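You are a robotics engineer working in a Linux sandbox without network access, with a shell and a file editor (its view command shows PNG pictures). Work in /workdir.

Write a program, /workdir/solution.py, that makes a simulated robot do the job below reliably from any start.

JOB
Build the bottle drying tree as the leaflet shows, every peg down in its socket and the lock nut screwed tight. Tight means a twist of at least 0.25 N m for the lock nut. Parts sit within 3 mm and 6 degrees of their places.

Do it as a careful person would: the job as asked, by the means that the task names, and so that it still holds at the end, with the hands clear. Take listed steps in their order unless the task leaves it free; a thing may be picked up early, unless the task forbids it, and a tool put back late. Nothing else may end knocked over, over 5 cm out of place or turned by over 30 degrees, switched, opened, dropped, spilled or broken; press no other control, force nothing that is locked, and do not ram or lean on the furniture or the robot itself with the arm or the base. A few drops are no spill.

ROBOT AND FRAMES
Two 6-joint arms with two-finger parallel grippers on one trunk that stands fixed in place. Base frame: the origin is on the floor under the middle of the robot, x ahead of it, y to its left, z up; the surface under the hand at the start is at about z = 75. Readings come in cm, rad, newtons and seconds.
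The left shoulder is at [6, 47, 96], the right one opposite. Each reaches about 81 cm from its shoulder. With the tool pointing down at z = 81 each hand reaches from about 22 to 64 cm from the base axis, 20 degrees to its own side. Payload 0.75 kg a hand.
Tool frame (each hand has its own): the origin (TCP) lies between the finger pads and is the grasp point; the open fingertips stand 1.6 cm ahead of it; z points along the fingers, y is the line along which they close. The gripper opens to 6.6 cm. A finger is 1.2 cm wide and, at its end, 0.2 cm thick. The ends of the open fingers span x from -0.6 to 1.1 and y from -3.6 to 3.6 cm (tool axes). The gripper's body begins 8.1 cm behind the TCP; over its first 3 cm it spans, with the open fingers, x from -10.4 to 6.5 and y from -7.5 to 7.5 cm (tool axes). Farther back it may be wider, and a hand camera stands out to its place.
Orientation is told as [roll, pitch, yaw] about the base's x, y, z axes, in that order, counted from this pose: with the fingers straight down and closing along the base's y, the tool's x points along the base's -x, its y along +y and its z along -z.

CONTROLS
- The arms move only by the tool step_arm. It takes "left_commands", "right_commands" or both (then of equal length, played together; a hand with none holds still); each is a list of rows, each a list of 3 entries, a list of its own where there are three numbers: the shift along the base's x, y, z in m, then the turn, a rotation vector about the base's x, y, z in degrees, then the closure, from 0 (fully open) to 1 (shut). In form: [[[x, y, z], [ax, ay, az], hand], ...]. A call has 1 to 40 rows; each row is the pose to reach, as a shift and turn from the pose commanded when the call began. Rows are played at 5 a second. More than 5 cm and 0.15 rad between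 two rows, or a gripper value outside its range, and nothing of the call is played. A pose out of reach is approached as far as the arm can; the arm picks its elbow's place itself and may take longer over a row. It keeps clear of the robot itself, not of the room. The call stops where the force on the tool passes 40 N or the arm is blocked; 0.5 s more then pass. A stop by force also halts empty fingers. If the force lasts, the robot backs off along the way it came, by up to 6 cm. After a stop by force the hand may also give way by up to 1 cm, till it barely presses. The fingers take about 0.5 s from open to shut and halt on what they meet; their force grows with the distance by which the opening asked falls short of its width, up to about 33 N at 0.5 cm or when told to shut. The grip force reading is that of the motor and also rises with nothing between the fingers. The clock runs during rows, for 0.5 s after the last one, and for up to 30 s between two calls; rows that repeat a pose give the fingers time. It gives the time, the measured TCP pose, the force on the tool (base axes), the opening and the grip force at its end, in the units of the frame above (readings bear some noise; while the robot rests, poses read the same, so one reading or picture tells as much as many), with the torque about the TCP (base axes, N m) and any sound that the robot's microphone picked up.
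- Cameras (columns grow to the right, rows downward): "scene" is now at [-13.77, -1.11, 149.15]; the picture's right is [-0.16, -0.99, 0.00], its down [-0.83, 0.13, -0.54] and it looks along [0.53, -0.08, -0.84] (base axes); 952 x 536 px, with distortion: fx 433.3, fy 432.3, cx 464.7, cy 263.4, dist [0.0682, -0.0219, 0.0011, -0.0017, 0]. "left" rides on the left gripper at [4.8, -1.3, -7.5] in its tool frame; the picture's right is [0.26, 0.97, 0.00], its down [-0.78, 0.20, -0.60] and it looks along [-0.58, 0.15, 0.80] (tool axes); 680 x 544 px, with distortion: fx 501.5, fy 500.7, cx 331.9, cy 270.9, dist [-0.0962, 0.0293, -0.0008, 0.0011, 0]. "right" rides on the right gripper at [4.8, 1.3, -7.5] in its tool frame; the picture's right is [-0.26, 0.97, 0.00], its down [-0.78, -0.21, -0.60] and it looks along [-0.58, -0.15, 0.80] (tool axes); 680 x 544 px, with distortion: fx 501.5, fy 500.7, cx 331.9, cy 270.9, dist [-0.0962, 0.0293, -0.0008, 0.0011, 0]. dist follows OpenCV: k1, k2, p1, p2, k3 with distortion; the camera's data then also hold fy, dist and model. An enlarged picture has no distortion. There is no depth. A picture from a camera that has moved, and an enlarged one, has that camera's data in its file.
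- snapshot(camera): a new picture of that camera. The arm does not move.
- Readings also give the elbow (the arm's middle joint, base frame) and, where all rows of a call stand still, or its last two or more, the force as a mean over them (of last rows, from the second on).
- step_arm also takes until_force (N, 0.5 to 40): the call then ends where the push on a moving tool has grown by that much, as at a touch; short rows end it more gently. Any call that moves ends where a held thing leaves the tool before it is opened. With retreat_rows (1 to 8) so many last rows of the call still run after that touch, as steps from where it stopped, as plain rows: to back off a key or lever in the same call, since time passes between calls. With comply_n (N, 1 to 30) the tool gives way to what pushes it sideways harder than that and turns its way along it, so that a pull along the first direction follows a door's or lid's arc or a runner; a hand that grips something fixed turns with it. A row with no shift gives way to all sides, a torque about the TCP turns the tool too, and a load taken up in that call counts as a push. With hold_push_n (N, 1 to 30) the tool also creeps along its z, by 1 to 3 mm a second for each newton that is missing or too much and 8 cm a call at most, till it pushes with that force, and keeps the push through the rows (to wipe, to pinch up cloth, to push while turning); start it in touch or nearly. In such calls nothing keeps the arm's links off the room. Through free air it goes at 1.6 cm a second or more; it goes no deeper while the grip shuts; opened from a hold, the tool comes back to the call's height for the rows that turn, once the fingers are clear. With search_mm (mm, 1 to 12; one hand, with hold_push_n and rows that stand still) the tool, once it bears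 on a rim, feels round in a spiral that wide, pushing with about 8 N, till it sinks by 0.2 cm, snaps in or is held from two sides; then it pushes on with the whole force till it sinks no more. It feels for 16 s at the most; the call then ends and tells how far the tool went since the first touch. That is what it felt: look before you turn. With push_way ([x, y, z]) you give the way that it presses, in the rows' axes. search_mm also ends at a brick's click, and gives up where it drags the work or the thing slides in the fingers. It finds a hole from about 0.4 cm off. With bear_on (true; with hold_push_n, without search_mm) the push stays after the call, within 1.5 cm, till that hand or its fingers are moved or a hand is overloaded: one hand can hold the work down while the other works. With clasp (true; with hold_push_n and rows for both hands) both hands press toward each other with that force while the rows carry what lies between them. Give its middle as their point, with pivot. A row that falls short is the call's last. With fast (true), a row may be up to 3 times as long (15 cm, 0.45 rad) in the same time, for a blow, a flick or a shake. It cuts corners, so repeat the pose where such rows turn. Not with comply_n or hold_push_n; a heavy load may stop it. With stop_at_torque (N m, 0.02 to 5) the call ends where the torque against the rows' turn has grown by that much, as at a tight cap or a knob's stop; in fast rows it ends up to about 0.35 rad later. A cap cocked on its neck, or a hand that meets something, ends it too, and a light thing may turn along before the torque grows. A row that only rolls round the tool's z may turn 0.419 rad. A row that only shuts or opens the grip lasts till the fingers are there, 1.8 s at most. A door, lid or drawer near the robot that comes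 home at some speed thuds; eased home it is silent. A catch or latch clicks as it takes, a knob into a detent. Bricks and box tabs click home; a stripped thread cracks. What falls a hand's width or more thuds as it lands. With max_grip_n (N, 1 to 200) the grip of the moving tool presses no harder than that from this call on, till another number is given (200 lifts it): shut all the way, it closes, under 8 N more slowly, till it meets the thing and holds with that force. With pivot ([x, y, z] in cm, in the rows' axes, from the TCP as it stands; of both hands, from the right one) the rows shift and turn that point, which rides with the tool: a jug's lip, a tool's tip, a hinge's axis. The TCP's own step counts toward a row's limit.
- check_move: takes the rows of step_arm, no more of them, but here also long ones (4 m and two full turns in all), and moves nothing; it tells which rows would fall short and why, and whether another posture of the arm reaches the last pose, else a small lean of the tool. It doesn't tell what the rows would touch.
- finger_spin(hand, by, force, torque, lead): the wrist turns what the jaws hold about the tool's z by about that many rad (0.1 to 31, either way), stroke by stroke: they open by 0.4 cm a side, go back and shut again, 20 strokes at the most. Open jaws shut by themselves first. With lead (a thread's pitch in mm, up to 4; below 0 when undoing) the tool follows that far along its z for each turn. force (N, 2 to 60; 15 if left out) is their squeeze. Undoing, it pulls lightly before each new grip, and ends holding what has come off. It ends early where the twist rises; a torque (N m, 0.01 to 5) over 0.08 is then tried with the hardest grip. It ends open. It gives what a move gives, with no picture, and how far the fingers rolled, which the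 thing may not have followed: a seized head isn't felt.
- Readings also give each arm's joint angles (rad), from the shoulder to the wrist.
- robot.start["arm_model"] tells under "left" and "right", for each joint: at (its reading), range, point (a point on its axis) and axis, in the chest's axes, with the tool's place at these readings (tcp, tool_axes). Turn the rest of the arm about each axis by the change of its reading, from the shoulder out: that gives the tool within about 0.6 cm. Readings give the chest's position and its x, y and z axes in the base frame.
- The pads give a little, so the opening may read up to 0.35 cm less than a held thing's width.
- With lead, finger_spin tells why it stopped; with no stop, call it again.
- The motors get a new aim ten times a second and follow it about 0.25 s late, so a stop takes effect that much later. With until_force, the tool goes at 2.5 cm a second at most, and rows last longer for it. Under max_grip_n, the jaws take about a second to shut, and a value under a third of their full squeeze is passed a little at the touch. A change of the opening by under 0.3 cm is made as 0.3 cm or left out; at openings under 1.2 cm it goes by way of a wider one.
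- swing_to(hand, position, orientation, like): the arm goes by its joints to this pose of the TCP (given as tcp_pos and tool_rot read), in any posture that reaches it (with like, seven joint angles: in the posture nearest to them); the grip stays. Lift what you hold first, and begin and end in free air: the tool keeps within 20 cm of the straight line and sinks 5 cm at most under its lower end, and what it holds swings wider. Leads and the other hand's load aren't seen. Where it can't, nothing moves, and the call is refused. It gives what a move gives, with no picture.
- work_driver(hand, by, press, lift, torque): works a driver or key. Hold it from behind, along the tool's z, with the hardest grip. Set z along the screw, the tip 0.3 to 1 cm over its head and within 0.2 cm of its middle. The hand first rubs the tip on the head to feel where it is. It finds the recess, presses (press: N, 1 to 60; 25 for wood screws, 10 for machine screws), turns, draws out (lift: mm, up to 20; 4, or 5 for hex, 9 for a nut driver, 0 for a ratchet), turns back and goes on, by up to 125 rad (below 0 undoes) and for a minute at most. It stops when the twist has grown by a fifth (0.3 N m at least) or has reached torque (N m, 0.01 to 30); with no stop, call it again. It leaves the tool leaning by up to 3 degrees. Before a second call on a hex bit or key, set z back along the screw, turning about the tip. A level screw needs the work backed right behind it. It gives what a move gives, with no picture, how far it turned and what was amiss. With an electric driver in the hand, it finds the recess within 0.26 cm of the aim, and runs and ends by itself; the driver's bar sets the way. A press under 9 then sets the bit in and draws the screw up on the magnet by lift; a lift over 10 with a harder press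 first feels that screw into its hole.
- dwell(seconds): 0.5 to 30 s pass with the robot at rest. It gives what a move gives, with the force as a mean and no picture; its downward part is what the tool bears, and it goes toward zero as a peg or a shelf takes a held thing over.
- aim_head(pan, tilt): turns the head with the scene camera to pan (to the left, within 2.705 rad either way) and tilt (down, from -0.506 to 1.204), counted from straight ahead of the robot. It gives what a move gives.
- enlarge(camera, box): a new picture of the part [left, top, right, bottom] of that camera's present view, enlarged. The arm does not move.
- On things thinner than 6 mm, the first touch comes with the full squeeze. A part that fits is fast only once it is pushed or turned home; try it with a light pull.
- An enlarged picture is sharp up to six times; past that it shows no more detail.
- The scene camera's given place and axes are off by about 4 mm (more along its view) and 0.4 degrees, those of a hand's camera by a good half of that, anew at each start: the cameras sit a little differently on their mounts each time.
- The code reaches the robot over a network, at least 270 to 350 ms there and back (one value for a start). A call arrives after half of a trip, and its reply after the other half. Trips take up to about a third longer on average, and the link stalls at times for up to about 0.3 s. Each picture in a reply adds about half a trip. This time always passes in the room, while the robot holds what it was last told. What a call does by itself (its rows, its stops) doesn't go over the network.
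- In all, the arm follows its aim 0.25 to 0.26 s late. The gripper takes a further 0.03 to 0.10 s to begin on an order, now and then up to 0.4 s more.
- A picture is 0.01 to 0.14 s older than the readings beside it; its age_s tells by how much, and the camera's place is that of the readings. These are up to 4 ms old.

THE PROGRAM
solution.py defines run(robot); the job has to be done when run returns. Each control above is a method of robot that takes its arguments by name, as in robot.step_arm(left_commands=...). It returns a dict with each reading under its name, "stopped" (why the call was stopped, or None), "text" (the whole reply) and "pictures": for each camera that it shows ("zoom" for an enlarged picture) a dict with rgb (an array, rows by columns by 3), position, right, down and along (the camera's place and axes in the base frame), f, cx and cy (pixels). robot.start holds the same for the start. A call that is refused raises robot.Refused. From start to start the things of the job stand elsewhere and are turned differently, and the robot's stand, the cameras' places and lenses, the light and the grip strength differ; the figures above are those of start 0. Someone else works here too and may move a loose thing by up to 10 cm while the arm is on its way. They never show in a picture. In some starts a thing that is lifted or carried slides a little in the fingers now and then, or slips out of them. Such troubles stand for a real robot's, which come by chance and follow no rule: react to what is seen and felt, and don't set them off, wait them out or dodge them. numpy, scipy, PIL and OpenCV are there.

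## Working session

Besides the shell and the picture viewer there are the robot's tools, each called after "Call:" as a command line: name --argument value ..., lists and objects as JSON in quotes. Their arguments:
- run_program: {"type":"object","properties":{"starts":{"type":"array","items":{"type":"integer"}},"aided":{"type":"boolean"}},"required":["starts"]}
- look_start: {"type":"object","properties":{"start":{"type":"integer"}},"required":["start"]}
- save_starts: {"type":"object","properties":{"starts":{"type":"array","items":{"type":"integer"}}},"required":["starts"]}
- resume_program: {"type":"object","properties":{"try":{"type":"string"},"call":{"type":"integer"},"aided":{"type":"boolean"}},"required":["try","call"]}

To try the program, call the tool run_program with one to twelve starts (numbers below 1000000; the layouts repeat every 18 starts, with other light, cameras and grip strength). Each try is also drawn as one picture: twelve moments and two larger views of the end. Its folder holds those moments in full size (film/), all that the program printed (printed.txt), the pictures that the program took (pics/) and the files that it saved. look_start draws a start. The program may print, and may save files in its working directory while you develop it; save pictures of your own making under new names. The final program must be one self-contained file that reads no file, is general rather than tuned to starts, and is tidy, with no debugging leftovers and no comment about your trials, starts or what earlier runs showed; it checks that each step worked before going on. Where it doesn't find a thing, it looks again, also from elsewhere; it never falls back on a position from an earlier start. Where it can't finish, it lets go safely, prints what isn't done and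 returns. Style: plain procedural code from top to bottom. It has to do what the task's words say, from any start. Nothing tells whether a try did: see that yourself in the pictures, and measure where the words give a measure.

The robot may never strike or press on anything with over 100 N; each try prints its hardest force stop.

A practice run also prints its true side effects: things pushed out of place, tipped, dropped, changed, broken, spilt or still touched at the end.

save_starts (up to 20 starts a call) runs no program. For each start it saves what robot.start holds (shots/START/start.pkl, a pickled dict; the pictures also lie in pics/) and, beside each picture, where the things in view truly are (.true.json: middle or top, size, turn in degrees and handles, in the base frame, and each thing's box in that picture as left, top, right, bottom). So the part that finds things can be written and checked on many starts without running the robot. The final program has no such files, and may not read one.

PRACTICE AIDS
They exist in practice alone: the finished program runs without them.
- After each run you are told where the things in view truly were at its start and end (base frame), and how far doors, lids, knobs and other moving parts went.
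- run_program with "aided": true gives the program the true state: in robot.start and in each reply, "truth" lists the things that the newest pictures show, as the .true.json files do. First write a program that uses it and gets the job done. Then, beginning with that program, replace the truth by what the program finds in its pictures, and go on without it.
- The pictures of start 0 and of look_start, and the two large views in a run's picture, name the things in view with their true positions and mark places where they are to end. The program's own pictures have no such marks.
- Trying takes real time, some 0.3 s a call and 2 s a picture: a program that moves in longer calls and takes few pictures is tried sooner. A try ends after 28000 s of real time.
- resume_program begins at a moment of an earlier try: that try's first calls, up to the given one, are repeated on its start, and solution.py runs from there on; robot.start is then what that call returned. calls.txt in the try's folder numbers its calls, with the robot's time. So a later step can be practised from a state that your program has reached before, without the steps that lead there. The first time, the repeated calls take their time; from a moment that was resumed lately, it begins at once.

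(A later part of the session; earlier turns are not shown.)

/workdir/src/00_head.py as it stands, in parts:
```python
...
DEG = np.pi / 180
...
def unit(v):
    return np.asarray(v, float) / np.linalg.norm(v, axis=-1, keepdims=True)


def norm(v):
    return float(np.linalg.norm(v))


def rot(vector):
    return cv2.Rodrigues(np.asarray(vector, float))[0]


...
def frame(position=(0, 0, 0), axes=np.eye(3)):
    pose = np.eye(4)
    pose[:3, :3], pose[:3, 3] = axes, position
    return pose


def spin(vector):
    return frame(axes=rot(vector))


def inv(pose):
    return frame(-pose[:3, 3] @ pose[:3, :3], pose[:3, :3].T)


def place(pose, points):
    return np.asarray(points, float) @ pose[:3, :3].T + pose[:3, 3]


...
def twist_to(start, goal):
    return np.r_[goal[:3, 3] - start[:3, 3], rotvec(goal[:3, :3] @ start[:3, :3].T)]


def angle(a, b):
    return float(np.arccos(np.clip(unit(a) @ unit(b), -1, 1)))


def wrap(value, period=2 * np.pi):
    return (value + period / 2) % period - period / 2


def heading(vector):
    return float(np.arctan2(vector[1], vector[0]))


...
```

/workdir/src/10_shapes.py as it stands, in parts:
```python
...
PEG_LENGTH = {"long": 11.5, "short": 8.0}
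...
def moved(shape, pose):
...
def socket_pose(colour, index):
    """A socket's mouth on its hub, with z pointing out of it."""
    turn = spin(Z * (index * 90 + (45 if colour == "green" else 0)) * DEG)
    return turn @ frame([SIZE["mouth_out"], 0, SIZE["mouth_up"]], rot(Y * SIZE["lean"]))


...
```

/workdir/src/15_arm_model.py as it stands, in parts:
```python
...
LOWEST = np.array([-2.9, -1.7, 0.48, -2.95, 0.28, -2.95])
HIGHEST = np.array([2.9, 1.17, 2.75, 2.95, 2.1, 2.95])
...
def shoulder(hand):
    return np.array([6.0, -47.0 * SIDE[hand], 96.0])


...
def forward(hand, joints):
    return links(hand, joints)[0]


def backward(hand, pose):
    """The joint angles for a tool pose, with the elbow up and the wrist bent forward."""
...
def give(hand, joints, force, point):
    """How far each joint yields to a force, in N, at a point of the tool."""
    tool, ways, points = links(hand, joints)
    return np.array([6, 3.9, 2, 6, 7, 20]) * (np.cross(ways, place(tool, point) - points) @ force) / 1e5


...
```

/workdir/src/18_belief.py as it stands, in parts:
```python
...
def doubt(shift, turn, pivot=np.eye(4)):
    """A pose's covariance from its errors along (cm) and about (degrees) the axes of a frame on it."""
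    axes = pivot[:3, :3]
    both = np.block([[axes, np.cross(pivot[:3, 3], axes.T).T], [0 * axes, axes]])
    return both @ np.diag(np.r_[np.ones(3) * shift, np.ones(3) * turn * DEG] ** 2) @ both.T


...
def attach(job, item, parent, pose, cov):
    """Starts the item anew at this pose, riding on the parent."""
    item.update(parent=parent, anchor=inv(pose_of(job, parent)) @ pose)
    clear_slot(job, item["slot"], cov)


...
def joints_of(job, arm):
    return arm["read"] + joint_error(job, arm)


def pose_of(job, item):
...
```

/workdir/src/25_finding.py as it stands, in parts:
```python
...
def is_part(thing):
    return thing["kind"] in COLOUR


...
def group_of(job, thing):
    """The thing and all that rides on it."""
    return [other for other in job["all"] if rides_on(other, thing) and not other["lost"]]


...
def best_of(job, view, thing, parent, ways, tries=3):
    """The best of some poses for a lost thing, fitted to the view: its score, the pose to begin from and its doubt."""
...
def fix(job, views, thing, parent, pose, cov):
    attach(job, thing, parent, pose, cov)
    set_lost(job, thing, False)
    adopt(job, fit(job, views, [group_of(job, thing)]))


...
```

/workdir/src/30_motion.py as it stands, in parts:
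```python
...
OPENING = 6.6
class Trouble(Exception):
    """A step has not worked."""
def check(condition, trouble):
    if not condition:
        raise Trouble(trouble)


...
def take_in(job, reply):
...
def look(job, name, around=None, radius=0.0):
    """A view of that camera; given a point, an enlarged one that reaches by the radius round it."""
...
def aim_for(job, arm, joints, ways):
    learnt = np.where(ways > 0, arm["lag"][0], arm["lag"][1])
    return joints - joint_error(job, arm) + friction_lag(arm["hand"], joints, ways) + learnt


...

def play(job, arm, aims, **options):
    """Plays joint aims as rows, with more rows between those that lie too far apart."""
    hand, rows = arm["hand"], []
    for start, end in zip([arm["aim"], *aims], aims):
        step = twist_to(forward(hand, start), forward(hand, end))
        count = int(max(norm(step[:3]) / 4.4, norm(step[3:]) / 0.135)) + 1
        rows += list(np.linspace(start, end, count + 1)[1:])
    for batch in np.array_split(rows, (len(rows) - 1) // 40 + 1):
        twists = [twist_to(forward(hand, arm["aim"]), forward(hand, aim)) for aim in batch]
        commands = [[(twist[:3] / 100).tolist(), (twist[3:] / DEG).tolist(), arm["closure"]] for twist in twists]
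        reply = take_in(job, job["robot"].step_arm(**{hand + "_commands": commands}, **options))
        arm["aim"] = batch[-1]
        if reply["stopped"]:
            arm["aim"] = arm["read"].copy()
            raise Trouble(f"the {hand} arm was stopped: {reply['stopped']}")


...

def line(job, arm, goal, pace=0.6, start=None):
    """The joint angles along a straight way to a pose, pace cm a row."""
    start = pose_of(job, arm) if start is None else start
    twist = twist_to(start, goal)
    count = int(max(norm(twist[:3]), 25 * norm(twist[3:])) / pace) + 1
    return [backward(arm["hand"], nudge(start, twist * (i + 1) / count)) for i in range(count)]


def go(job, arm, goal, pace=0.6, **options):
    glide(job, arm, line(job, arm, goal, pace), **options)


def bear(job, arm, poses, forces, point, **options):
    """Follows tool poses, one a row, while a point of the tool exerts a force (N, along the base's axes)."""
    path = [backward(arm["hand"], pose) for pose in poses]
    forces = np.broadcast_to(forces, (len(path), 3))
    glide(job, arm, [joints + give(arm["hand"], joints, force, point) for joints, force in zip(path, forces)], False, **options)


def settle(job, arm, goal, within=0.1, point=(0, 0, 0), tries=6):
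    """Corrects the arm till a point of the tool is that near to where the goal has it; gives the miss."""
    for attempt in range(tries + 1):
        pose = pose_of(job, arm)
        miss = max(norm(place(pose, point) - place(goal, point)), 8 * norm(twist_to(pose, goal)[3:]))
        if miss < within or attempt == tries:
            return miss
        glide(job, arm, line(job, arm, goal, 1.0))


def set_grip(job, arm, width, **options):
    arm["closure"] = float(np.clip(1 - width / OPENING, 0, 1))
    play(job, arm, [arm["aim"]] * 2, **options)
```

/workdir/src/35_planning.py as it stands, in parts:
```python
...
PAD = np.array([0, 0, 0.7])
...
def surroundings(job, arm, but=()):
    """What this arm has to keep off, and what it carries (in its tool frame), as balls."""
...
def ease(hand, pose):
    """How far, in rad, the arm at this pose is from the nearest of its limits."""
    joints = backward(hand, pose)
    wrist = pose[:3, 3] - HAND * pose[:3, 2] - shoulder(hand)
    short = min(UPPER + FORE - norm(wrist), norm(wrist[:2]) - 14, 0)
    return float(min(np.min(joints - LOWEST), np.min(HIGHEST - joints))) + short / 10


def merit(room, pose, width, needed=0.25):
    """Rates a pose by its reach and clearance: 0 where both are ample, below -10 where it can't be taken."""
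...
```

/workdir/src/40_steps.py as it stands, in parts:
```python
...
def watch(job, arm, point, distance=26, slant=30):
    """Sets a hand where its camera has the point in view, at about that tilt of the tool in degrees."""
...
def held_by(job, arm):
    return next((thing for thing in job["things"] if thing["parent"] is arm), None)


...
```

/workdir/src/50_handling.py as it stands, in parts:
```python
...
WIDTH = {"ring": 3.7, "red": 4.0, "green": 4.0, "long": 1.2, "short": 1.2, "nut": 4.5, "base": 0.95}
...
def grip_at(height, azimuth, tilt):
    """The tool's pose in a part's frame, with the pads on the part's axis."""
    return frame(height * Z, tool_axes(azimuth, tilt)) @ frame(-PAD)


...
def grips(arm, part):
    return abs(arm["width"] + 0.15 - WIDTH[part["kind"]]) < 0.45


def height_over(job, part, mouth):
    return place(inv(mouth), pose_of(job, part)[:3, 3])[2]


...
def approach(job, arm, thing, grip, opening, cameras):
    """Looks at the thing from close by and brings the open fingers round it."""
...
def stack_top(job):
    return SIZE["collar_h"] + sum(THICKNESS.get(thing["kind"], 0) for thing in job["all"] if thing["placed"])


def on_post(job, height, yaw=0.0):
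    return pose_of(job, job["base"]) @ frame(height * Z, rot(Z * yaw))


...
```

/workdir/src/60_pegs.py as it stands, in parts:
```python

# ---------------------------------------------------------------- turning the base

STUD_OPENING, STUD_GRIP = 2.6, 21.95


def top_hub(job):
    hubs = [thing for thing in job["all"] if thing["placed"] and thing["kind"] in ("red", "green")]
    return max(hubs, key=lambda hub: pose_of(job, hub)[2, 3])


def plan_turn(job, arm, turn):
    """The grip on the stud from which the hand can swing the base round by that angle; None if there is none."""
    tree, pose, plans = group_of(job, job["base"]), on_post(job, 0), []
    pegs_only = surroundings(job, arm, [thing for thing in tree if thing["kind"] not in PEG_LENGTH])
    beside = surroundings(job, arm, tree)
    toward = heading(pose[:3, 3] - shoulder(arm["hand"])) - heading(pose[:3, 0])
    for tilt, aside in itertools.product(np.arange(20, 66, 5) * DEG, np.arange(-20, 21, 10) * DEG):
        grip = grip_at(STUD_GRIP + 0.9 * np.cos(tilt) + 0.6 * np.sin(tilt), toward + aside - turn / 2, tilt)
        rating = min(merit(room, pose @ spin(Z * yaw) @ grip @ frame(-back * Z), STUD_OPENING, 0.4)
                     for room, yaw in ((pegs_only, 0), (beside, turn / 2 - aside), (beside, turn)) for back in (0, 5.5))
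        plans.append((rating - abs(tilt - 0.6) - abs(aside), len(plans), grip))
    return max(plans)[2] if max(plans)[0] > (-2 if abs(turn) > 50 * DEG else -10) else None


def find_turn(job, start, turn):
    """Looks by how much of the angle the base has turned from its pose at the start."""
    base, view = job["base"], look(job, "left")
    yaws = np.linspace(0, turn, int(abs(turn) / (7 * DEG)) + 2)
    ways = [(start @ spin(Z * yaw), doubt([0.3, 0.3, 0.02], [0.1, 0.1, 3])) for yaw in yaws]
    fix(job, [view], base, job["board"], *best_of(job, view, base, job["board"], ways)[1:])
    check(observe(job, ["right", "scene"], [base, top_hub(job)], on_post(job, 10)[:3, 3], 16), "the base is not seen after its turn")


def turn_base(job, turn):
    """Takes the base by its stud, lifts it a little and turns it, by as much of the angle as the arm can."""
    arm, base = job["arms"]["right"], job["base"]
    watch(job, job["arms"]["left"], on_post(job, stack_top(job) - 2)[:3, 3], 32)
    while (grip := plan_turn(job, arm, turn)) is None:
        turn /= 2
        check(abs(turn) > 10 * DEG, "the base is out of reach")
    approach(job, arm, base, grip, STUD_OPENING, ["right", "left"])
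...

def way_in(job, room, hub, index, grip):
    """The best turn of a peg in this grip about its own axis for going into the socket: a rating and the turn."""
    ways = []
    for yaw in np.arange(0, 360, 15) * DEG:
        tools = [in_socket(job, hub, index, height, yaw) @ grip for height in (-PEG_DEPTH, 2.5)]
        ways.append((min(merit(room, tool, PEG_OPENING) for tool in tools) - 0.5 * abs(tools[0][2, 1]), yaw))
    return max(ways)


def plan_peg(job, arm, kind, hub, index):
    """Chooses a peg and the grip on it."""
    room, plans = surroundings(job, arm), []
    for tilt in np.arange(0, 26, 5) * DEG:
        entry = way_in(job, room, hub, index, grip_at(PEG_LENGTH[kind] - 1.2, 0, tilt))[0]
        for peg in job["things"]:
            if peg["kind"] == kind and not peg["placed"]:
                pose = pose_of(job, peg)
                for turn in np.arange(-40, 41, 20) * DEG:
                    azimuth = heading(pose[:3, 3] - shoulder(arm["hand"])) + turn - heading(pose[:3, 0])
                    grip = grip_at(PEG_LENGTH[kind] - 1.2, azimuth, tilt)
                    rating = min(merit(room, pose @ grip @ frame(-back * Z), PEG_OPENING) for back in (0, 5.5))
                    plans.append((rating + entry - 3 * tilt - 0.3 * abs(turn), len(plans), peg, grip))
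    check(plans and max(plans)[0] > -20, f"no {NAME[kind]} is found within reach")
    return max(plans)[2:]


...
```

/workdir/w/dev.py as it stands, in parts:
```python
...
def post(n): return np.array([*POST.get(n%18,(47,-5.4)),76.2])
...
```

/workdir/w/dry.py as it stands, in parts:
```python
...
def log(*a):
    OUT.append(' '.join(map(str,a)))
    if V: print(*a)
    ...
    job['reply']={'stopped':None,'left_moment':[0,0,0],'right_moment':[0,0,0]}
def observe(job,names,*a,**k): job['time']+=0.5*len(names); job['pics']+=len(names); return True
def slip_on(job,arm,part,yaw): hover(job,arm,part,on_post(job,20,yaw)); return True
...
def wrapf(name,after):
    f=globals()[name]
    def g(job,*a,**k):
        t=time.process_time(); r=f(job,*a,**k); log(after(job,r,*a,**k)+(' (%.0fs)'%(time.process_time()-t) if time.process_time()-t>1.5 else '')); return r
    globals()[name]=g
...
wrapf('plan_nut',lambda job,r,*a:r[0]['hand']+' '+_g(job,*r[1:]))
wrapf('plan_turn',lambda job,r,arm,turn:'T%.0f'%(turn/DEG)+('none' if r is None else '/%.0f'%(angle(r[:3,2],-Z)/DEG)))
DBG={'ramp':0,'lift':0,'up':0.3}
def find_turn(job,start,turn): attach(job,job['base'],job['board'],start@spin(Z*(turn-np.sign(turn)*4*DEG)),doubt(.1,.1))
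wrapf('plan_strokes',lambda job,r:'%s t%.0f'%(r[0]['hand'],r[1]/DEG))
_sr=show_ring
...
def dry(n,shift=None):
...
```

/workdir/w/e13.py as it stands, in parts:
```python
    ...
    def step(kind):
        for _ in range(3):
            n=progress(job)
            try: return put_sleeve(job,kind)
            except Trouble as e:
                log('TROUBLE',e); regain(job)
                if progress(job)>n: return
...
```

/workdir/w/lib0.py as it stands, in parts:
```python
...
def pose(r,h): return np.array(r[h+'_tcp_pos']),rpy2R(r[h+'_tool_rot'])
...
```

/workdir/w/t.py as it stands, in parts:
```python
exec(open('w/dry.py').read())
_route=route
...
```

View /workdir/start0/pics/000_scene.png

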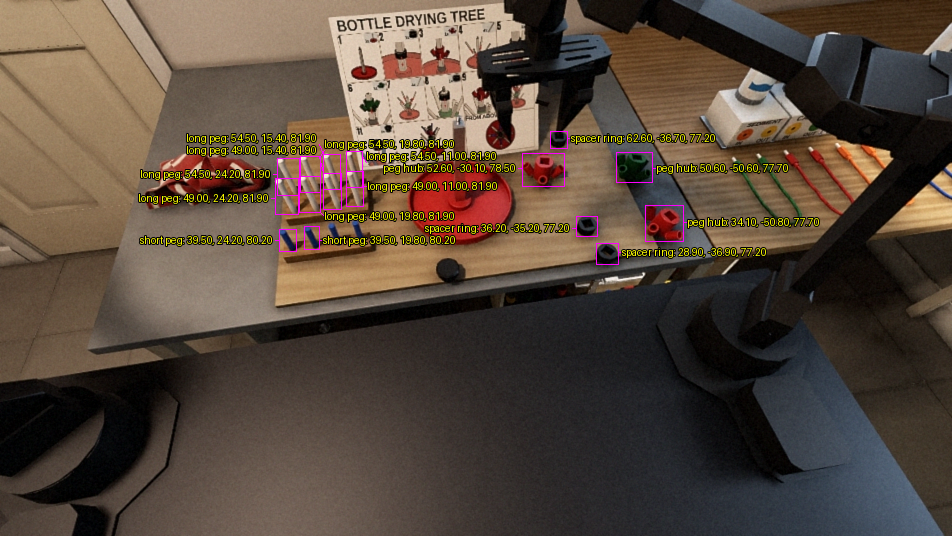

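```bash
cd /workdir
cp -r src bak/src_d
cat w/dev.py | head -60; cat w/sub.py
python3 - <<'E'
import sys; sys.path.insert(0,'w')
from sub import sub
f='src/30_motion.py'
s=open(f).read()
a=s.index('def play(job'); b=s.index('def line(job')
s=s[:a]+'''def play(job, moves, **options):
    """Plays each hand's joint aims as rows, all together, with more rows between those that lie too far apart."""
    arms, rows = [job["arms"][hand] for hand in moves], []
    aims = np.stack([[arm["aim"], *moves[arm["hand"]]] for arm in arms], axis=1)
    for start, end in zip(aims, aims[1:]):
        steps = [twist_to(forward(hand, a), forward(hand, b)) for hand, a, b in zip(moves, start, end)]
        count = int(max(max(norm(step[:3]) / 4.4, norm(step[3:]) / 0.135) for step in steps)) + 1
        rows += list(np.linspace(start, end, count + 1)[1:])
    for batch in np.array_split(rows, (len(rows) - 1) // 40 + 1):
        commands = {}
        for arm, own in zip(arms, batch.swapaxes(0, 1)):
            twists = [twist_to(forward(arm["hand"], arm["aim"]), forward(arm["hand"], aim)) for aim in own]
            commands[arm["hand"] + "_commands"] = [[(twist[:3] / 100).tolist(), (twist[3:] / DEG).tolist(), arm["closure"]] for twist in twists]
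        stopped = take_in(job, job["robot"].step_arm(**commands, **options))["stopped"]
        for arm, aim in zip(arms, batch[-1]):
            arm["aim"] = arm["read"].copy() if stopped else aim
        check(not stopped, f"a move was {stopped}")


def lead(job, arm, path):
    """The aims that take the arm along joint angles and let it come to rest, each joint led by its friction."""
    aims, last, moving = [], joints_of(job, arm), np.zeros(6, bool)
    for joints in path:
        going = np.abs(joints - last) > 0.0012
        arm["ways"] = np.where(going, np.sign(joints - last), arm["ways"])
        last, moving = np.where(going, joints, last), moving | going
        aims.append(np.where(moving, aim_for(job, arm, joints, arm["ways"]), arm["aim"]))
    return aims + aims[-1:]


def glide(job, arm, path, free=True, **options):
    """Follows joint angles, one set a row. In free air it learns by how much the joints fall short."""
    before = arm["aim"]
    play(job, {arm["hand"]: lead(job, arm, path)}, **options)
    if free:
        miss = np.clip(path[-1] - joints_of(job, arm), -0.01, 0.01) * (arm["aim"] != before)
        arm["lag"] += 0.7 * miss * [arm["ways"] > 0, arm["ways"] < 0]


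'''+s[b:]
a=s.index('def bear(job'); b=s.index('def settle(job')
s=s[:a]+'''def strained(arm, poses, forces, point):
    """The joint angles to ask for at tool poses, so that a point of the tool exerts forces (N, along the base's axes)."""
    path = [backward(arm["hand"], pose) for pose in poses]
    return [joints + give(arm["hand"], joints, force, point) for joints, force in zip(path, np.broadcast_to(forces, (len(path), 3)))]


def bear(job, arm, poses, forces, point, **options):
    glide(job, arm, strained(arm, poses, forces, point), False, **options)


'''+s[b:]
s=s.replace('play(job, arm, [arm["aim"]] * 2, **options)','play(job, {arm["hand"]: [arm["aim"]] * 2}, **options)')
open(f,'w').write(s)
E
grep -n "play(\|rest=" src/*.py; grep -h "HUNT" runs/021_start*/log.txt | grep -o "base [0-9.]* \[[^]]*\]" | head -20; grep -h "LOWER_SLEEVE" runs/021_start*/log.txt | grep -o "base.*" | head -30
```

```text
import glob,json,pickle,sys,time,os
from PIL import Image
for _f in sorted(glob.glob('/workdir/src/[0-9]*.py')): exec(compile(open(_f).read(),_f,'exec'))
np.set_printoptions(precision=2,suppress=True,linewidth=200)
def loadpic(path):
    path=path[:-4] if path.endswith('.png') else path
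    d=json.load(open(path+'.json')); d['rgb']=np.array(Image.open(path+'.png').convert('RGB')); return d
class Fake:
    def __init__(s,n): s.start=pickle.load(open(f'/workdir/shots/{n%18}/start.pkl','rb'))
def survey_job(run,n):
    job=new_job(Fake(n)); fs=sorted(glob.glob(f'/workdir/runs/{run}_start{n}/pics/*.png'))[3:]
    for h,arm in job['arms'].items(): arm['read']=backward(h,frame([28,-58*SIDE[h],108],tool_axes(-0.4*SIDE[h],0)))
    P=[loadpic(f) for f in fs[:4]]; cam=job['cameras']['scene']; cam['anchor']=told_pose(P[0])
    V=[make_view(job,cam,p) for p in P]; job['overview']=V[0]
    return job,V
def truth(n): return json.load(open(f'/workdir/shots/{n%18}/pics/000_scene.true.json'))['things']
def overlay(job,view,things,sc=1,crop=False):
    follow(job,[view])
    im=cv2.resize(view['rgb'],None,fx=sc,fy=sc,interpolation=cv2.INTER_CUBIC); allp=[]
    for t in things:
        k=shown(job,view,t)
        if len(k)==0: continue
        P,uv,n,d,l=outline(view,t['shape'],pose_of(job,t),k); gap,cl=seek_edges(view,uv,n,1.2); allp.append(uv)
        for (u,v),g,c in zip(uv,gap,cl):
            cv2.circle(im,(int((u+.5)*sc*16-8),int((v+.5)*sc*16-8)),18,(0,255,0) if abs(g)<1.8 and c>.25 else (0,200,255),-1,cv2.LINE_AA,4)
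    if crop and allp:
        a=np.vstack(allp)*sc; lo=np.maximum(a.min(0)-25,0).astype(int); hi=(a.max(0)+25).astype(int); im=im[lo[1]:hi[1],lo[0]:hi[0]]
    return im
def sheet(ims,path,cols=3,cell=None):
    if cell:
        ims=[cv2.resize(i,None,fx=min(cell/i.shape[1],cell/i.shape[0]),fy=min(cell/i.shape[1],cell/i.shape[0]),interpolation=cv2.INTER_AREA) for i in ims]
    w=max(i.shape[1] for i in ims);h=max(i.shape[0] for i in ims)
    M=np.zeros((h*((len(ims)+cols-1)//cols),w*cols,3),np.uint8)
    for k,i in enumerate(ims): M[k//cols*h:k//cols*h+i.shape[0],k%cols*w:k%cols*w+i.shape[1]]=i
    Image.fromarray(M).save(path)
POST={0:(47,-10.4),2:(57,-5.4),6:(57,-5.4),3:(47,-15.4),16:(47,-15.4),8:(52,-5.4),11:(52,-5.4),17:(52,-5.4),9:(47,-.4),12:(52,-.4)}
def post(n): return np.array([*POST.get(n%18,(47,-5.4)),76.2])
def loadfit(run,n):
    job,views,groups=pickle.load(open(f'/workdir/runs/{run}/f{n:03d}.pkl','rb'))
    job.setdefault('all',job['things'])
    for t in job['all']: t['shape']=SHAPES[t['kind']]; t.setdefault('placed',False); t.setdefault('lost',False)
    for v in views:
        if v['rgb'].ndim<3: v['rgb']=cv2.imdecode(v['rgb'],1)
        v['soft']=cv2.GaussianBlur(v['rgb'].astype(np.float32),(0,0),0.9)
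    return job,views,groups
def sub(f,a,b,n=1):
    f='/workdir/'+f; s=open(f).read(); assert a in s,(f,a); assert n==0 or s.count(a)==n,(f,a,s.count(a)); open(f,'w').write(s.replace(a,b))
src/30_motion.py:89:def play(job, moves, **options):
src/30_motion.py:122:    play(job, {arm["hand"]: lead(job, arm, path)}, **options)
src/30_motion.py:162:    play(job, {arm["hand"]: [arm["aim"]] * 2}, **options)
base 0.91 [ 48. -10.]
base 0.91 [ 47.4 -10.4]
base 0.78 [ 47.4 -10.5]
base 0.78 [ 47.4 -10.5]
base 0.78 [ 47.4 -10.5]
base 0.91 [47.9 -6.6]
base 0.74 [47.3 -4.6]
base 0.74 [47.3 -4.6]
base 0.74 [47.3 -4.6]
base 0.74 [47.3 -4.6]
base 0.90 [47.8 -4.8]
base 0.90 [46.9 -5.8]
base 0.73 [46.8 -5.7]
base 0.74 [46.8 -5.7]
base 0.74 [46.8 -5.7]
base 0.74 [46.8 -5.7]
base 0.90 [52.7 -0.6]
base 0.88 [52.1  0.2]
base 0.73 [51.8  0.2]
base 0.73 [51.8  0.2]
base [ 47.42 -10.39  76.23] -0.2 cpu 0.8
base [ 47.36 -10.42  76.24] -0.2 cpu 1.0
base [47.62 -4.6  76.17] 90.5 cpu 0.9
base [47.59 -4.6  76.19] 90.5 cpu 0.9
base [46.88 -5.83 76.1 ] -0.8 cpu 1.0
base [46.88 -5.84 76.11] -1.0 cpu 0.9
base [52.08  0.13 76.2 ] 1.3 cpu 0.8
base [52.09  0.12 76.23] -0.0 cpu 1.0
base [47.29 -5.32 76.24] 3.2 cpu 0.7
base [47.29 -5.33 76.23] -0.3 cpu 0.9
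base [ 46.98 -15.69  76.15] -0.5 cpu 0.7
base [ 46.96 -15.7   76.19] -0.1 cpu 0.8
base [57.56 -5.2  76.33] -0.2 cpu 0.9
base [57.54 -5.25 76.34] -0.3 cpu 1.0
base [ 47.15 -15.18  76.19] 3.7 cpu 0.7
base [ 47.18 -15.15  76.18] 0.3 cpu 0.8
base [47.73 -5.27 76.22] -0.1 cpu 0.8
base [57.46 -5.6  76.12] 1.1 cpu 0.8
base [57.43 -5.61 76.15] 0.2 cpu 0.9
base [47.84  0.1  76.33] 0.3 cpu 0.8
base [47.78  0.06 76.34] 0.3 cpu 1.0
```

```bash
cd /workdir && python3 - <<'E'
f='src/60_pegs.py'
s=open(f).read()
a=s.index('# ---------------------------------------------------------------- turning the base'); b=s.index('def way_in(job')
s=s[:a]+'''# ---------------------------------------------------------------- turning the base
# The right hand holds the stud and swings round it, while the left leads a peg along between its open fingers.

PEG_DEPTH, PEG_OPENING = 2.3, 3.0
STUD_OPENING, STUD_GRIP, FORK_OPENING = 2.6, 21.95, 2.2


def top_hub(job):
    hubs = [thing for thing in job["all"] if thing["placed"] and thing["kind"] in ("red", "green")]
    return max(hubs, key=lambda hub: pose_of(job, hub)[2, 3])


def in_socket(job, hub, index, height, yaw=0.0):
    """A peg's pose with its end this far out of the socket's mouth."""
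    return pose_of(job, hub) @ socket_pose(hub["kind"], index) @ frame(height * Z, rot(Z * yaw))


def bearing(job, hub, index):
    """By how much a socket faces past the left shoulder."""
    return wrap(heading(in_socket(job, hub, index, 0)[:3, 2]) - heading(shoulder("left") - on_post(job, 0)[:3, 3]))


def turned(job, yaw):
    """The motion of all that turns with the base."""
    return on_post(job, 0, yaw) @ inv(on_post(job, 0))


def plan_stud(job, arm, turn):
    """The best tool pose on the stud from which the hand can swing by that angle, after its rating."""
    tree, plans = group_of(job, job["base"]), []
    among_pegs = surroundings(job, arm, [thing for thing in tree if thing["kind"] not in PEG_LENGTH])
    beside = surroundings(job, arm, tree)
    toward = heading(on_post(job, 0)[:3, 3] - shoulder(arm["hand"]))
    for tilt, aside in itertools.product(np.arange(20, 66, 5) * DEG, np.arange(-20, 21, 10) * DEG):
        tool = frame(on_post(job, 0)[:3, 3]) @ grip_at(STUD_GRIP + 0.9 * np.cos(tilt) + 0.6 * np.sin(tilt), toward + aside - turn / 2, tilt)
        rating = min(merit(room, turned(job, yaw) @ tool @ frame(-back * Z), STUD_OPENING, 0.4)
                     for room, yaw in ((among_pegs, 0), (beside, turn / 2 - aside), (beside, turn)) for back in (0, 5.5))
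        plans.append((rating - 0.5 * abs(tilt - 0.6) - 0.5 * abs(aside), len(plans), tool))
    return max(plans)[::2]


def fork(job, crank, yaw):
    """The tool's pose round a peg once the base has turned by yaw; the hand's own swing is cut by the crank's slack."""
    peg, tilt, slack = crank
    twist = np.pi - slack * (bearing(job, peg["parent"], peg["socket"]) + yaw)
    return turned(job, yaw) @ in_socket(job, peg["parent"], peg["socket"], -PEG_DEPTH, twist) @ grip_at(PEG_LENGTH["long"] - 2.5, 0, tilt)


def plan_crank(job, arm, turn):
    """The best peg, tilt and slack with which the hand can lead the base round by that angle, after their rating."""
    plans, beside = [(-20, 0, None)], surroundings(job, arm, group_of(job, job["base"]))
    for peg in job["things"]:
        if peg["kind"] == "long" and peg["placed"] and abs(bearing(job, peg["parent"], peg["socket"]) + turn / 2) < 50 * DEG:
            whole = surroundings(job, arm, [peg])
            for crank in itertools.product([peg], np.arange(0, 41, 10) * DEG, (0, 0.3, 0.6)):
                rating = min(merit(room, motion @ fork(job, crank, yaw) @ frame(-back * Z), PEG_OPENING, 0.6)
                             for yaw in (0, turn / 2, turn) for back in (0, 5.5)
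                             for room, motion in ((beside, np.eye(4)), (whole, turned(job, -yaw))) if room is beside or back == 0)
                plans.append((rating - crank[1] - 0.5 * crank[2] + 0.05 * height_over(job, peg, on_post(job, 14)), len(plans), crank))
    return max(plans)[::2]


def plan_turn(job, turn):
    """As much of the turn as the hands can make at a go, with the pose on the stud and the crank; None if it is little."""
    for part in np.sign(turn) * np.arange(min(abs(turn), 100 * DEG), 14 * DEG, -8 * DEG):
        rating, crank = plan_crank(job, job["arms"]["left"], part)
        if rating > -2.5:
            rating, tool = plan_stud(job, job["arms"]["right"], part)
            if rating > -2:
                return part, tool, crank
    return None


def find_turn(job, start, turn):
    """Looks by how much of the angle the base has turned from its pose at the start."""
    base, view = job["base"], look(job, "left")
    yaws = np.linspace(0, turn, int(abs(turn) / (7 * DEG)) + 2)
    ways = [(start @ spin(Z * yaw), doubt([0.5, 0.5, 0.02], [0.1, 0.1, 3])) for yaw in yaws]
    fix(job, [view], base, job["board"], *best_of(job, view, base, job["board"], ways)[1:])
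    check(observe(job, ["right", "scene"], [base, top_hub(job)], on_post(job, 10)[:3, 3], 16), "the base is not seen after its turn")


def swing_round(job, turn, crank):
    """Moves both hands round the post. The right one bears some of the base's weight and the left one's push."""
    left, right = job["arms"]["left"], job["arms"]["right"]
    yaws = np.r_[0, 0, 0, np.linspace(0, turn, int(abs(turn) / 0.05) + 2), [turn] * 5]
    efforts = np.r_[0.3, 0.6, 0.9, np.ones(len(yaws) - 6), 0.6, 0.3, 0][:, None]
    forks = [fork(job, crank, yaw) for yaw in yaws]
    ways = efforts * [np.sign(turn) * unit(np.cross(Z, pose[:3, 3] - on_post(job, 0)[:3, 3])) for pose in forks]
    forks = [frame(0.5 * way) @ pose for way, pose in zip(ways, forks)]
    holds = [turned(job, yaw) @ pose_of(job, right) for yaw in yaws]
    play(job, {"left": lead(job, left, strained(left, forks, DBG['push'] * ways, PAD)),
               "right": lead(job, right, strained(right, holds, DBG['lift'] * efforts * Z - DBG['push'] * ways, PAD))})


def turn_base(job, turn, tool, crank):
    left, right, base, peg = job["arms"]["left"], job["arms"]["right"], job["base"], crank[0]
    watch(job, left, on_post(job, stack_top(job) - 2)[:3, 3], 32)
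    approach(job, right, base, inv(on_post(job, 0)) @ tool, STUD_OPENING, ["right", "left"])
    start = on_post(job, 0)
    try:
        set_grip(job, right, 0)
        check(grips(right, base), "the fingers have missed the stud")
        approach(job, left, peg, inv(pose_of(job, peg)) @ fork(job, crank, 0), FORK_OPENING, ["left"])
        swing_round(job, turn, crank)
    finally:
        for arm, opening in ((left, PEG_OPENING), (right, STUD_OPENING)):
            set_grip(job, arm, opening)
            go(job, arm, pose_of(job, arm) @ frame(-5.5 * Z), free=False)
    watch(job, left, on_post(job, stack_top(job) - 2)[:3, 3], 32)
    find_turn(job, start, turn)


# ---------------------------------------------------------------- pegs

def present_socket(job, hub):
    """Turns the base till a free socket faces the left arm as well as it can; gives that socket."""
    filled = [peg["socket"] for peg in job["all"] if peg["parent"] is hub and peg["placed"]]
    for _ in range(6):
        index = min(set(range(4)) - set(filled), key=lambda index: abs(bearing(job, hub, index)))
        plan = plan_turn(job, -bearing(job, hub, index)) if abs(bearing(job, hub, index)) > 25 * DEG else None
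        if plan is None:
            return index
        turn_base(job, *plan)
    raise Trouble("the base does not turn")


'''+s[b:]
s=s.replace("for tilt in np.arange(0, 26, 5) * DEG:","for tilt in np.arange(0, 41, 5) * DEG:")
open(f,'w').write(s)

f='w/dry.py'
s=open(f).read()
a=s.index('def play(job'); b=s.index('def observe(job')
s=s[:a]+'''def play(job,moves,**k):
  for h,aims in moves.items():
    n=0; arm=job['arms'][h]
    for a,b in zip([arm['aim'],*aims],aims):
        s=twist_to(forward(arm['hand'],a),forward(arm['hand'],b)); n+=int(max(norm(s[:3])/4.4,norm(s[3:])/0.135))+1
        if np.any(b<LOWEST-0.12) or np.any(b>HIGHEST+0.12): log('  LIMIT',arm['hand'],b)
    job['time']+=(n/5+0.9)/len(moves); arm['aim']=aims[-1]; arm['read']=aims[-1].copy()
    if arm['closure']<1: arm['width']=OPENING*(1-arm['closure'])
    elif held_by(job,arm) is None:
        p=place(pose_of(job,arm),PAD); c=[(np.min(np.linalg.norm(moved(t['shape'],pose_of(job,t))['balls'][:,:3]-p,axis=1)),t['kind']) for t in job['things'] if is_part(t)]
        arm['width']=WIDTH[min(c)[1]]-0.1
    job['reply']={'stopped':None,'left_moment':[0,0,0],'right_moment':[0,0,0]}
'''+s[b:]
a=s.index("wrapf('plan_turn'"); b=s.index("wrapf('plan_strokes'")
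s=s[:a]+'''wrapf('plan_turn',lambda job,r,turn:'' if r is None else '[T%.0f/%.0f s%.0f c%.0f,%.1f,%s e%.2f]'%(r[0]/DEG,turn/DEG,angle(r[1][:3,2],-Z)/DEG,r[2][1]/DEG,r[2][2],r[2][0]['parent']['kind'][0],min(ease('left',fork(job,r[2],y)) for y in (0,r[0]))))
wrapf('present_socket',lambda job,r,hub:'@%.0f'%(bearing(job,hub,r)/DEG))
DBG={'lift':0,'push':0}
_swr=swing_round
def swing_round(job,turn,crank):
    _swr(job,turn,crank); attach(job,job['base'],job['board'],on_post(job,0,turn-np.sign(turn)*3*DEG),doubt(.1,.1))
def find_turn(job,start,turn): pass
'''+s[b:]
open(f,'w').write(s)
E
export OMP_NUM_THREADS=1; (python3 w/dry.py 0 2 > w/d1.txt 2>&1 &) ; python3 w/dry.py 1 3; sleep 5; cat w/d1.txt
```

```text
1 sim 1075 pics 135 strokes 0 cpu 14 | ring a-30 t55 >a73 fall3.6 show14 red a-45 t40 >a38 fall4.8  @-44 p0  @46 p25 (ask) [T100/135 s35 c30,0.3,r e0.27]   LIMIT left [ 0.9   0.54  1.83  3.07  0.36 -3.08]  @-37 p0 [T60/128 s35 c0,0.0,r e0.41] [T46/70 s35 c30,0.3,r e0.07]  @-27 p0 ring a130 t40 >a71 fall1.3 show15 green a-45 t40 >a11 fall0.2 @18 p0 [T56/72 s45 c0,0.0,r e0.49] @-19 p0 [T68/109 s35 c40,0.3,g e0.31]   LIMIT left [ 0.9   0.44  1.87  3.06  0.48 -3.08]   LIMIT left [ 0.93  0.44  1.87 -3.08  0.48  3.09] [T44/44 s35 c0,0.0,r e0.24] @-3 p0 [T85/93 s40 c30,0.0,r e0.28]   LIMIT left [ 0.92  0.54  1.83 -3.1   0.36  3.11] @-11 p0 ring a-77 t25 >a52 fall0.2 show19 red a-42 t35 >a27 fall0.1 [T-34/-34 s35 c0,0.0,g e0.29] (ask) @3 p0  (2s) @-87 (2s) TROUBLE no short peg is found within reach at 15
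3 sim 1171 pics 144 strokes 0 cpu 17 | ring a98 t55 >a10 fall3.6 show14 red a-45 t30 >a45 fall6.4  @-33 p5 [T-17/-57 s35 c20,0.6,r e0.12]  @43 p25 [T-68/-133 s30 c40,0.0,r e0.09]   LIMIT left [0.98 0.73 1.58 3.14 0.48 3.14] [T-28/-68 s30 c30,0.3,r e0.08]  @43 p25 [T-68/-133 s30 c40,0.0,r e0.09]   LIMIT left [ 0.98  0.73  1.58 -3.14  0.48  3.14] [T-28/-68 s30 c30,0.3,r e0.08]  @43 p25 ring a101 t40 >a67 fall1.3 show14 green a75 t40 >a77 fall0.2 @-2 p0 [T-72/-88 s45 c40,0.0,r e0.09]   LIMIT left [ 0.99  0.73  1.58 -3.08  0.48  3.1 ] @19 p0 [T-44/-109 s40 c10,0.0,g e0.40] [T-60/-68 s30 c10,0.0,r e0.18] @11 (2s) p5 [T-68/-101 s45 c40,0.6,g e0.09]   LIMIT left [ 0.97  0.6   1.57  3.08  0.34 -3.09] [T-28/-36 s30 c10,0.0,r e0.17] @11 p15 ring a-71 t25 >a30 fall0.2 show19 red a-67 t35 >a45 fall0.1 [T34/34 s30 c10,0.0,r e0.11] @-3 p5  (2s) @87 (2s) TROUBLE no short peg is found within reach at 15
0 sim 283 pics 37 strokes 0 cpu 5 | ring a-75 t55 >a10 fall3.6 show14 red a-107 t35 >a45 fall6.4  @-36 p0 [T-22/-54 s35 c20,0.6,r e0.18]  @35 p0  @125 TROUBLE no long peg is found within reach at 4
2 sim 1223 pics 147 strokes 0 cpu 14 | ring a76 t55 >a68 fall3.6 show14 red a93 t40 >a43 fall4.8  @44 p35 (ask)  @-46 p10 [T-68/-134 s45 c40,0.0,r e0.11]   LIMIT left [ 0.8   0.71  1.64 -3.07  0.51  3.09]   LIMIT left [ 0.77  0.71  1.63  3.06  0.51 -3.08] [T-29/-69 s40 c20,0.3,r e0.10]  @43 p35 (ask) [T-84/-133 s45 c10,0.0,r e0.11] [T-20/-52 s40 c30,0.6,r e0.13]  @35 p0 (ask) ring a-31 t40 >a49 fall1.3 show15 green a85 t50 >a79 fall1.2 @-10 p5 [T-80/-80 s50 c10,0.6,r e0.16] @3 p10 [T-45/-93 s40 c10,0.6,g e0.15] [T-19/-51 s40 c30,0.6,g e0.20] [T-35/-35 s40 c10,0.3,r e0.12] @3 (2s) p10 [T-45/-93 s40 c10,0.6,g e0.15] [T-19/-51 s40 c30,0.6,g e0.20] [T-35/-35 s40 c10,0.3,r e0.12] @3 (2s) p15 ring a76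 t45 >a72 fall1.5 show14 red a39 t40 >a47 fall0.1 [T42/42 s40 c10,0.0,r e0.08] @-3 p5  (2s) @87 (2s) TROUBLE no short peg is found within reach at 15
```

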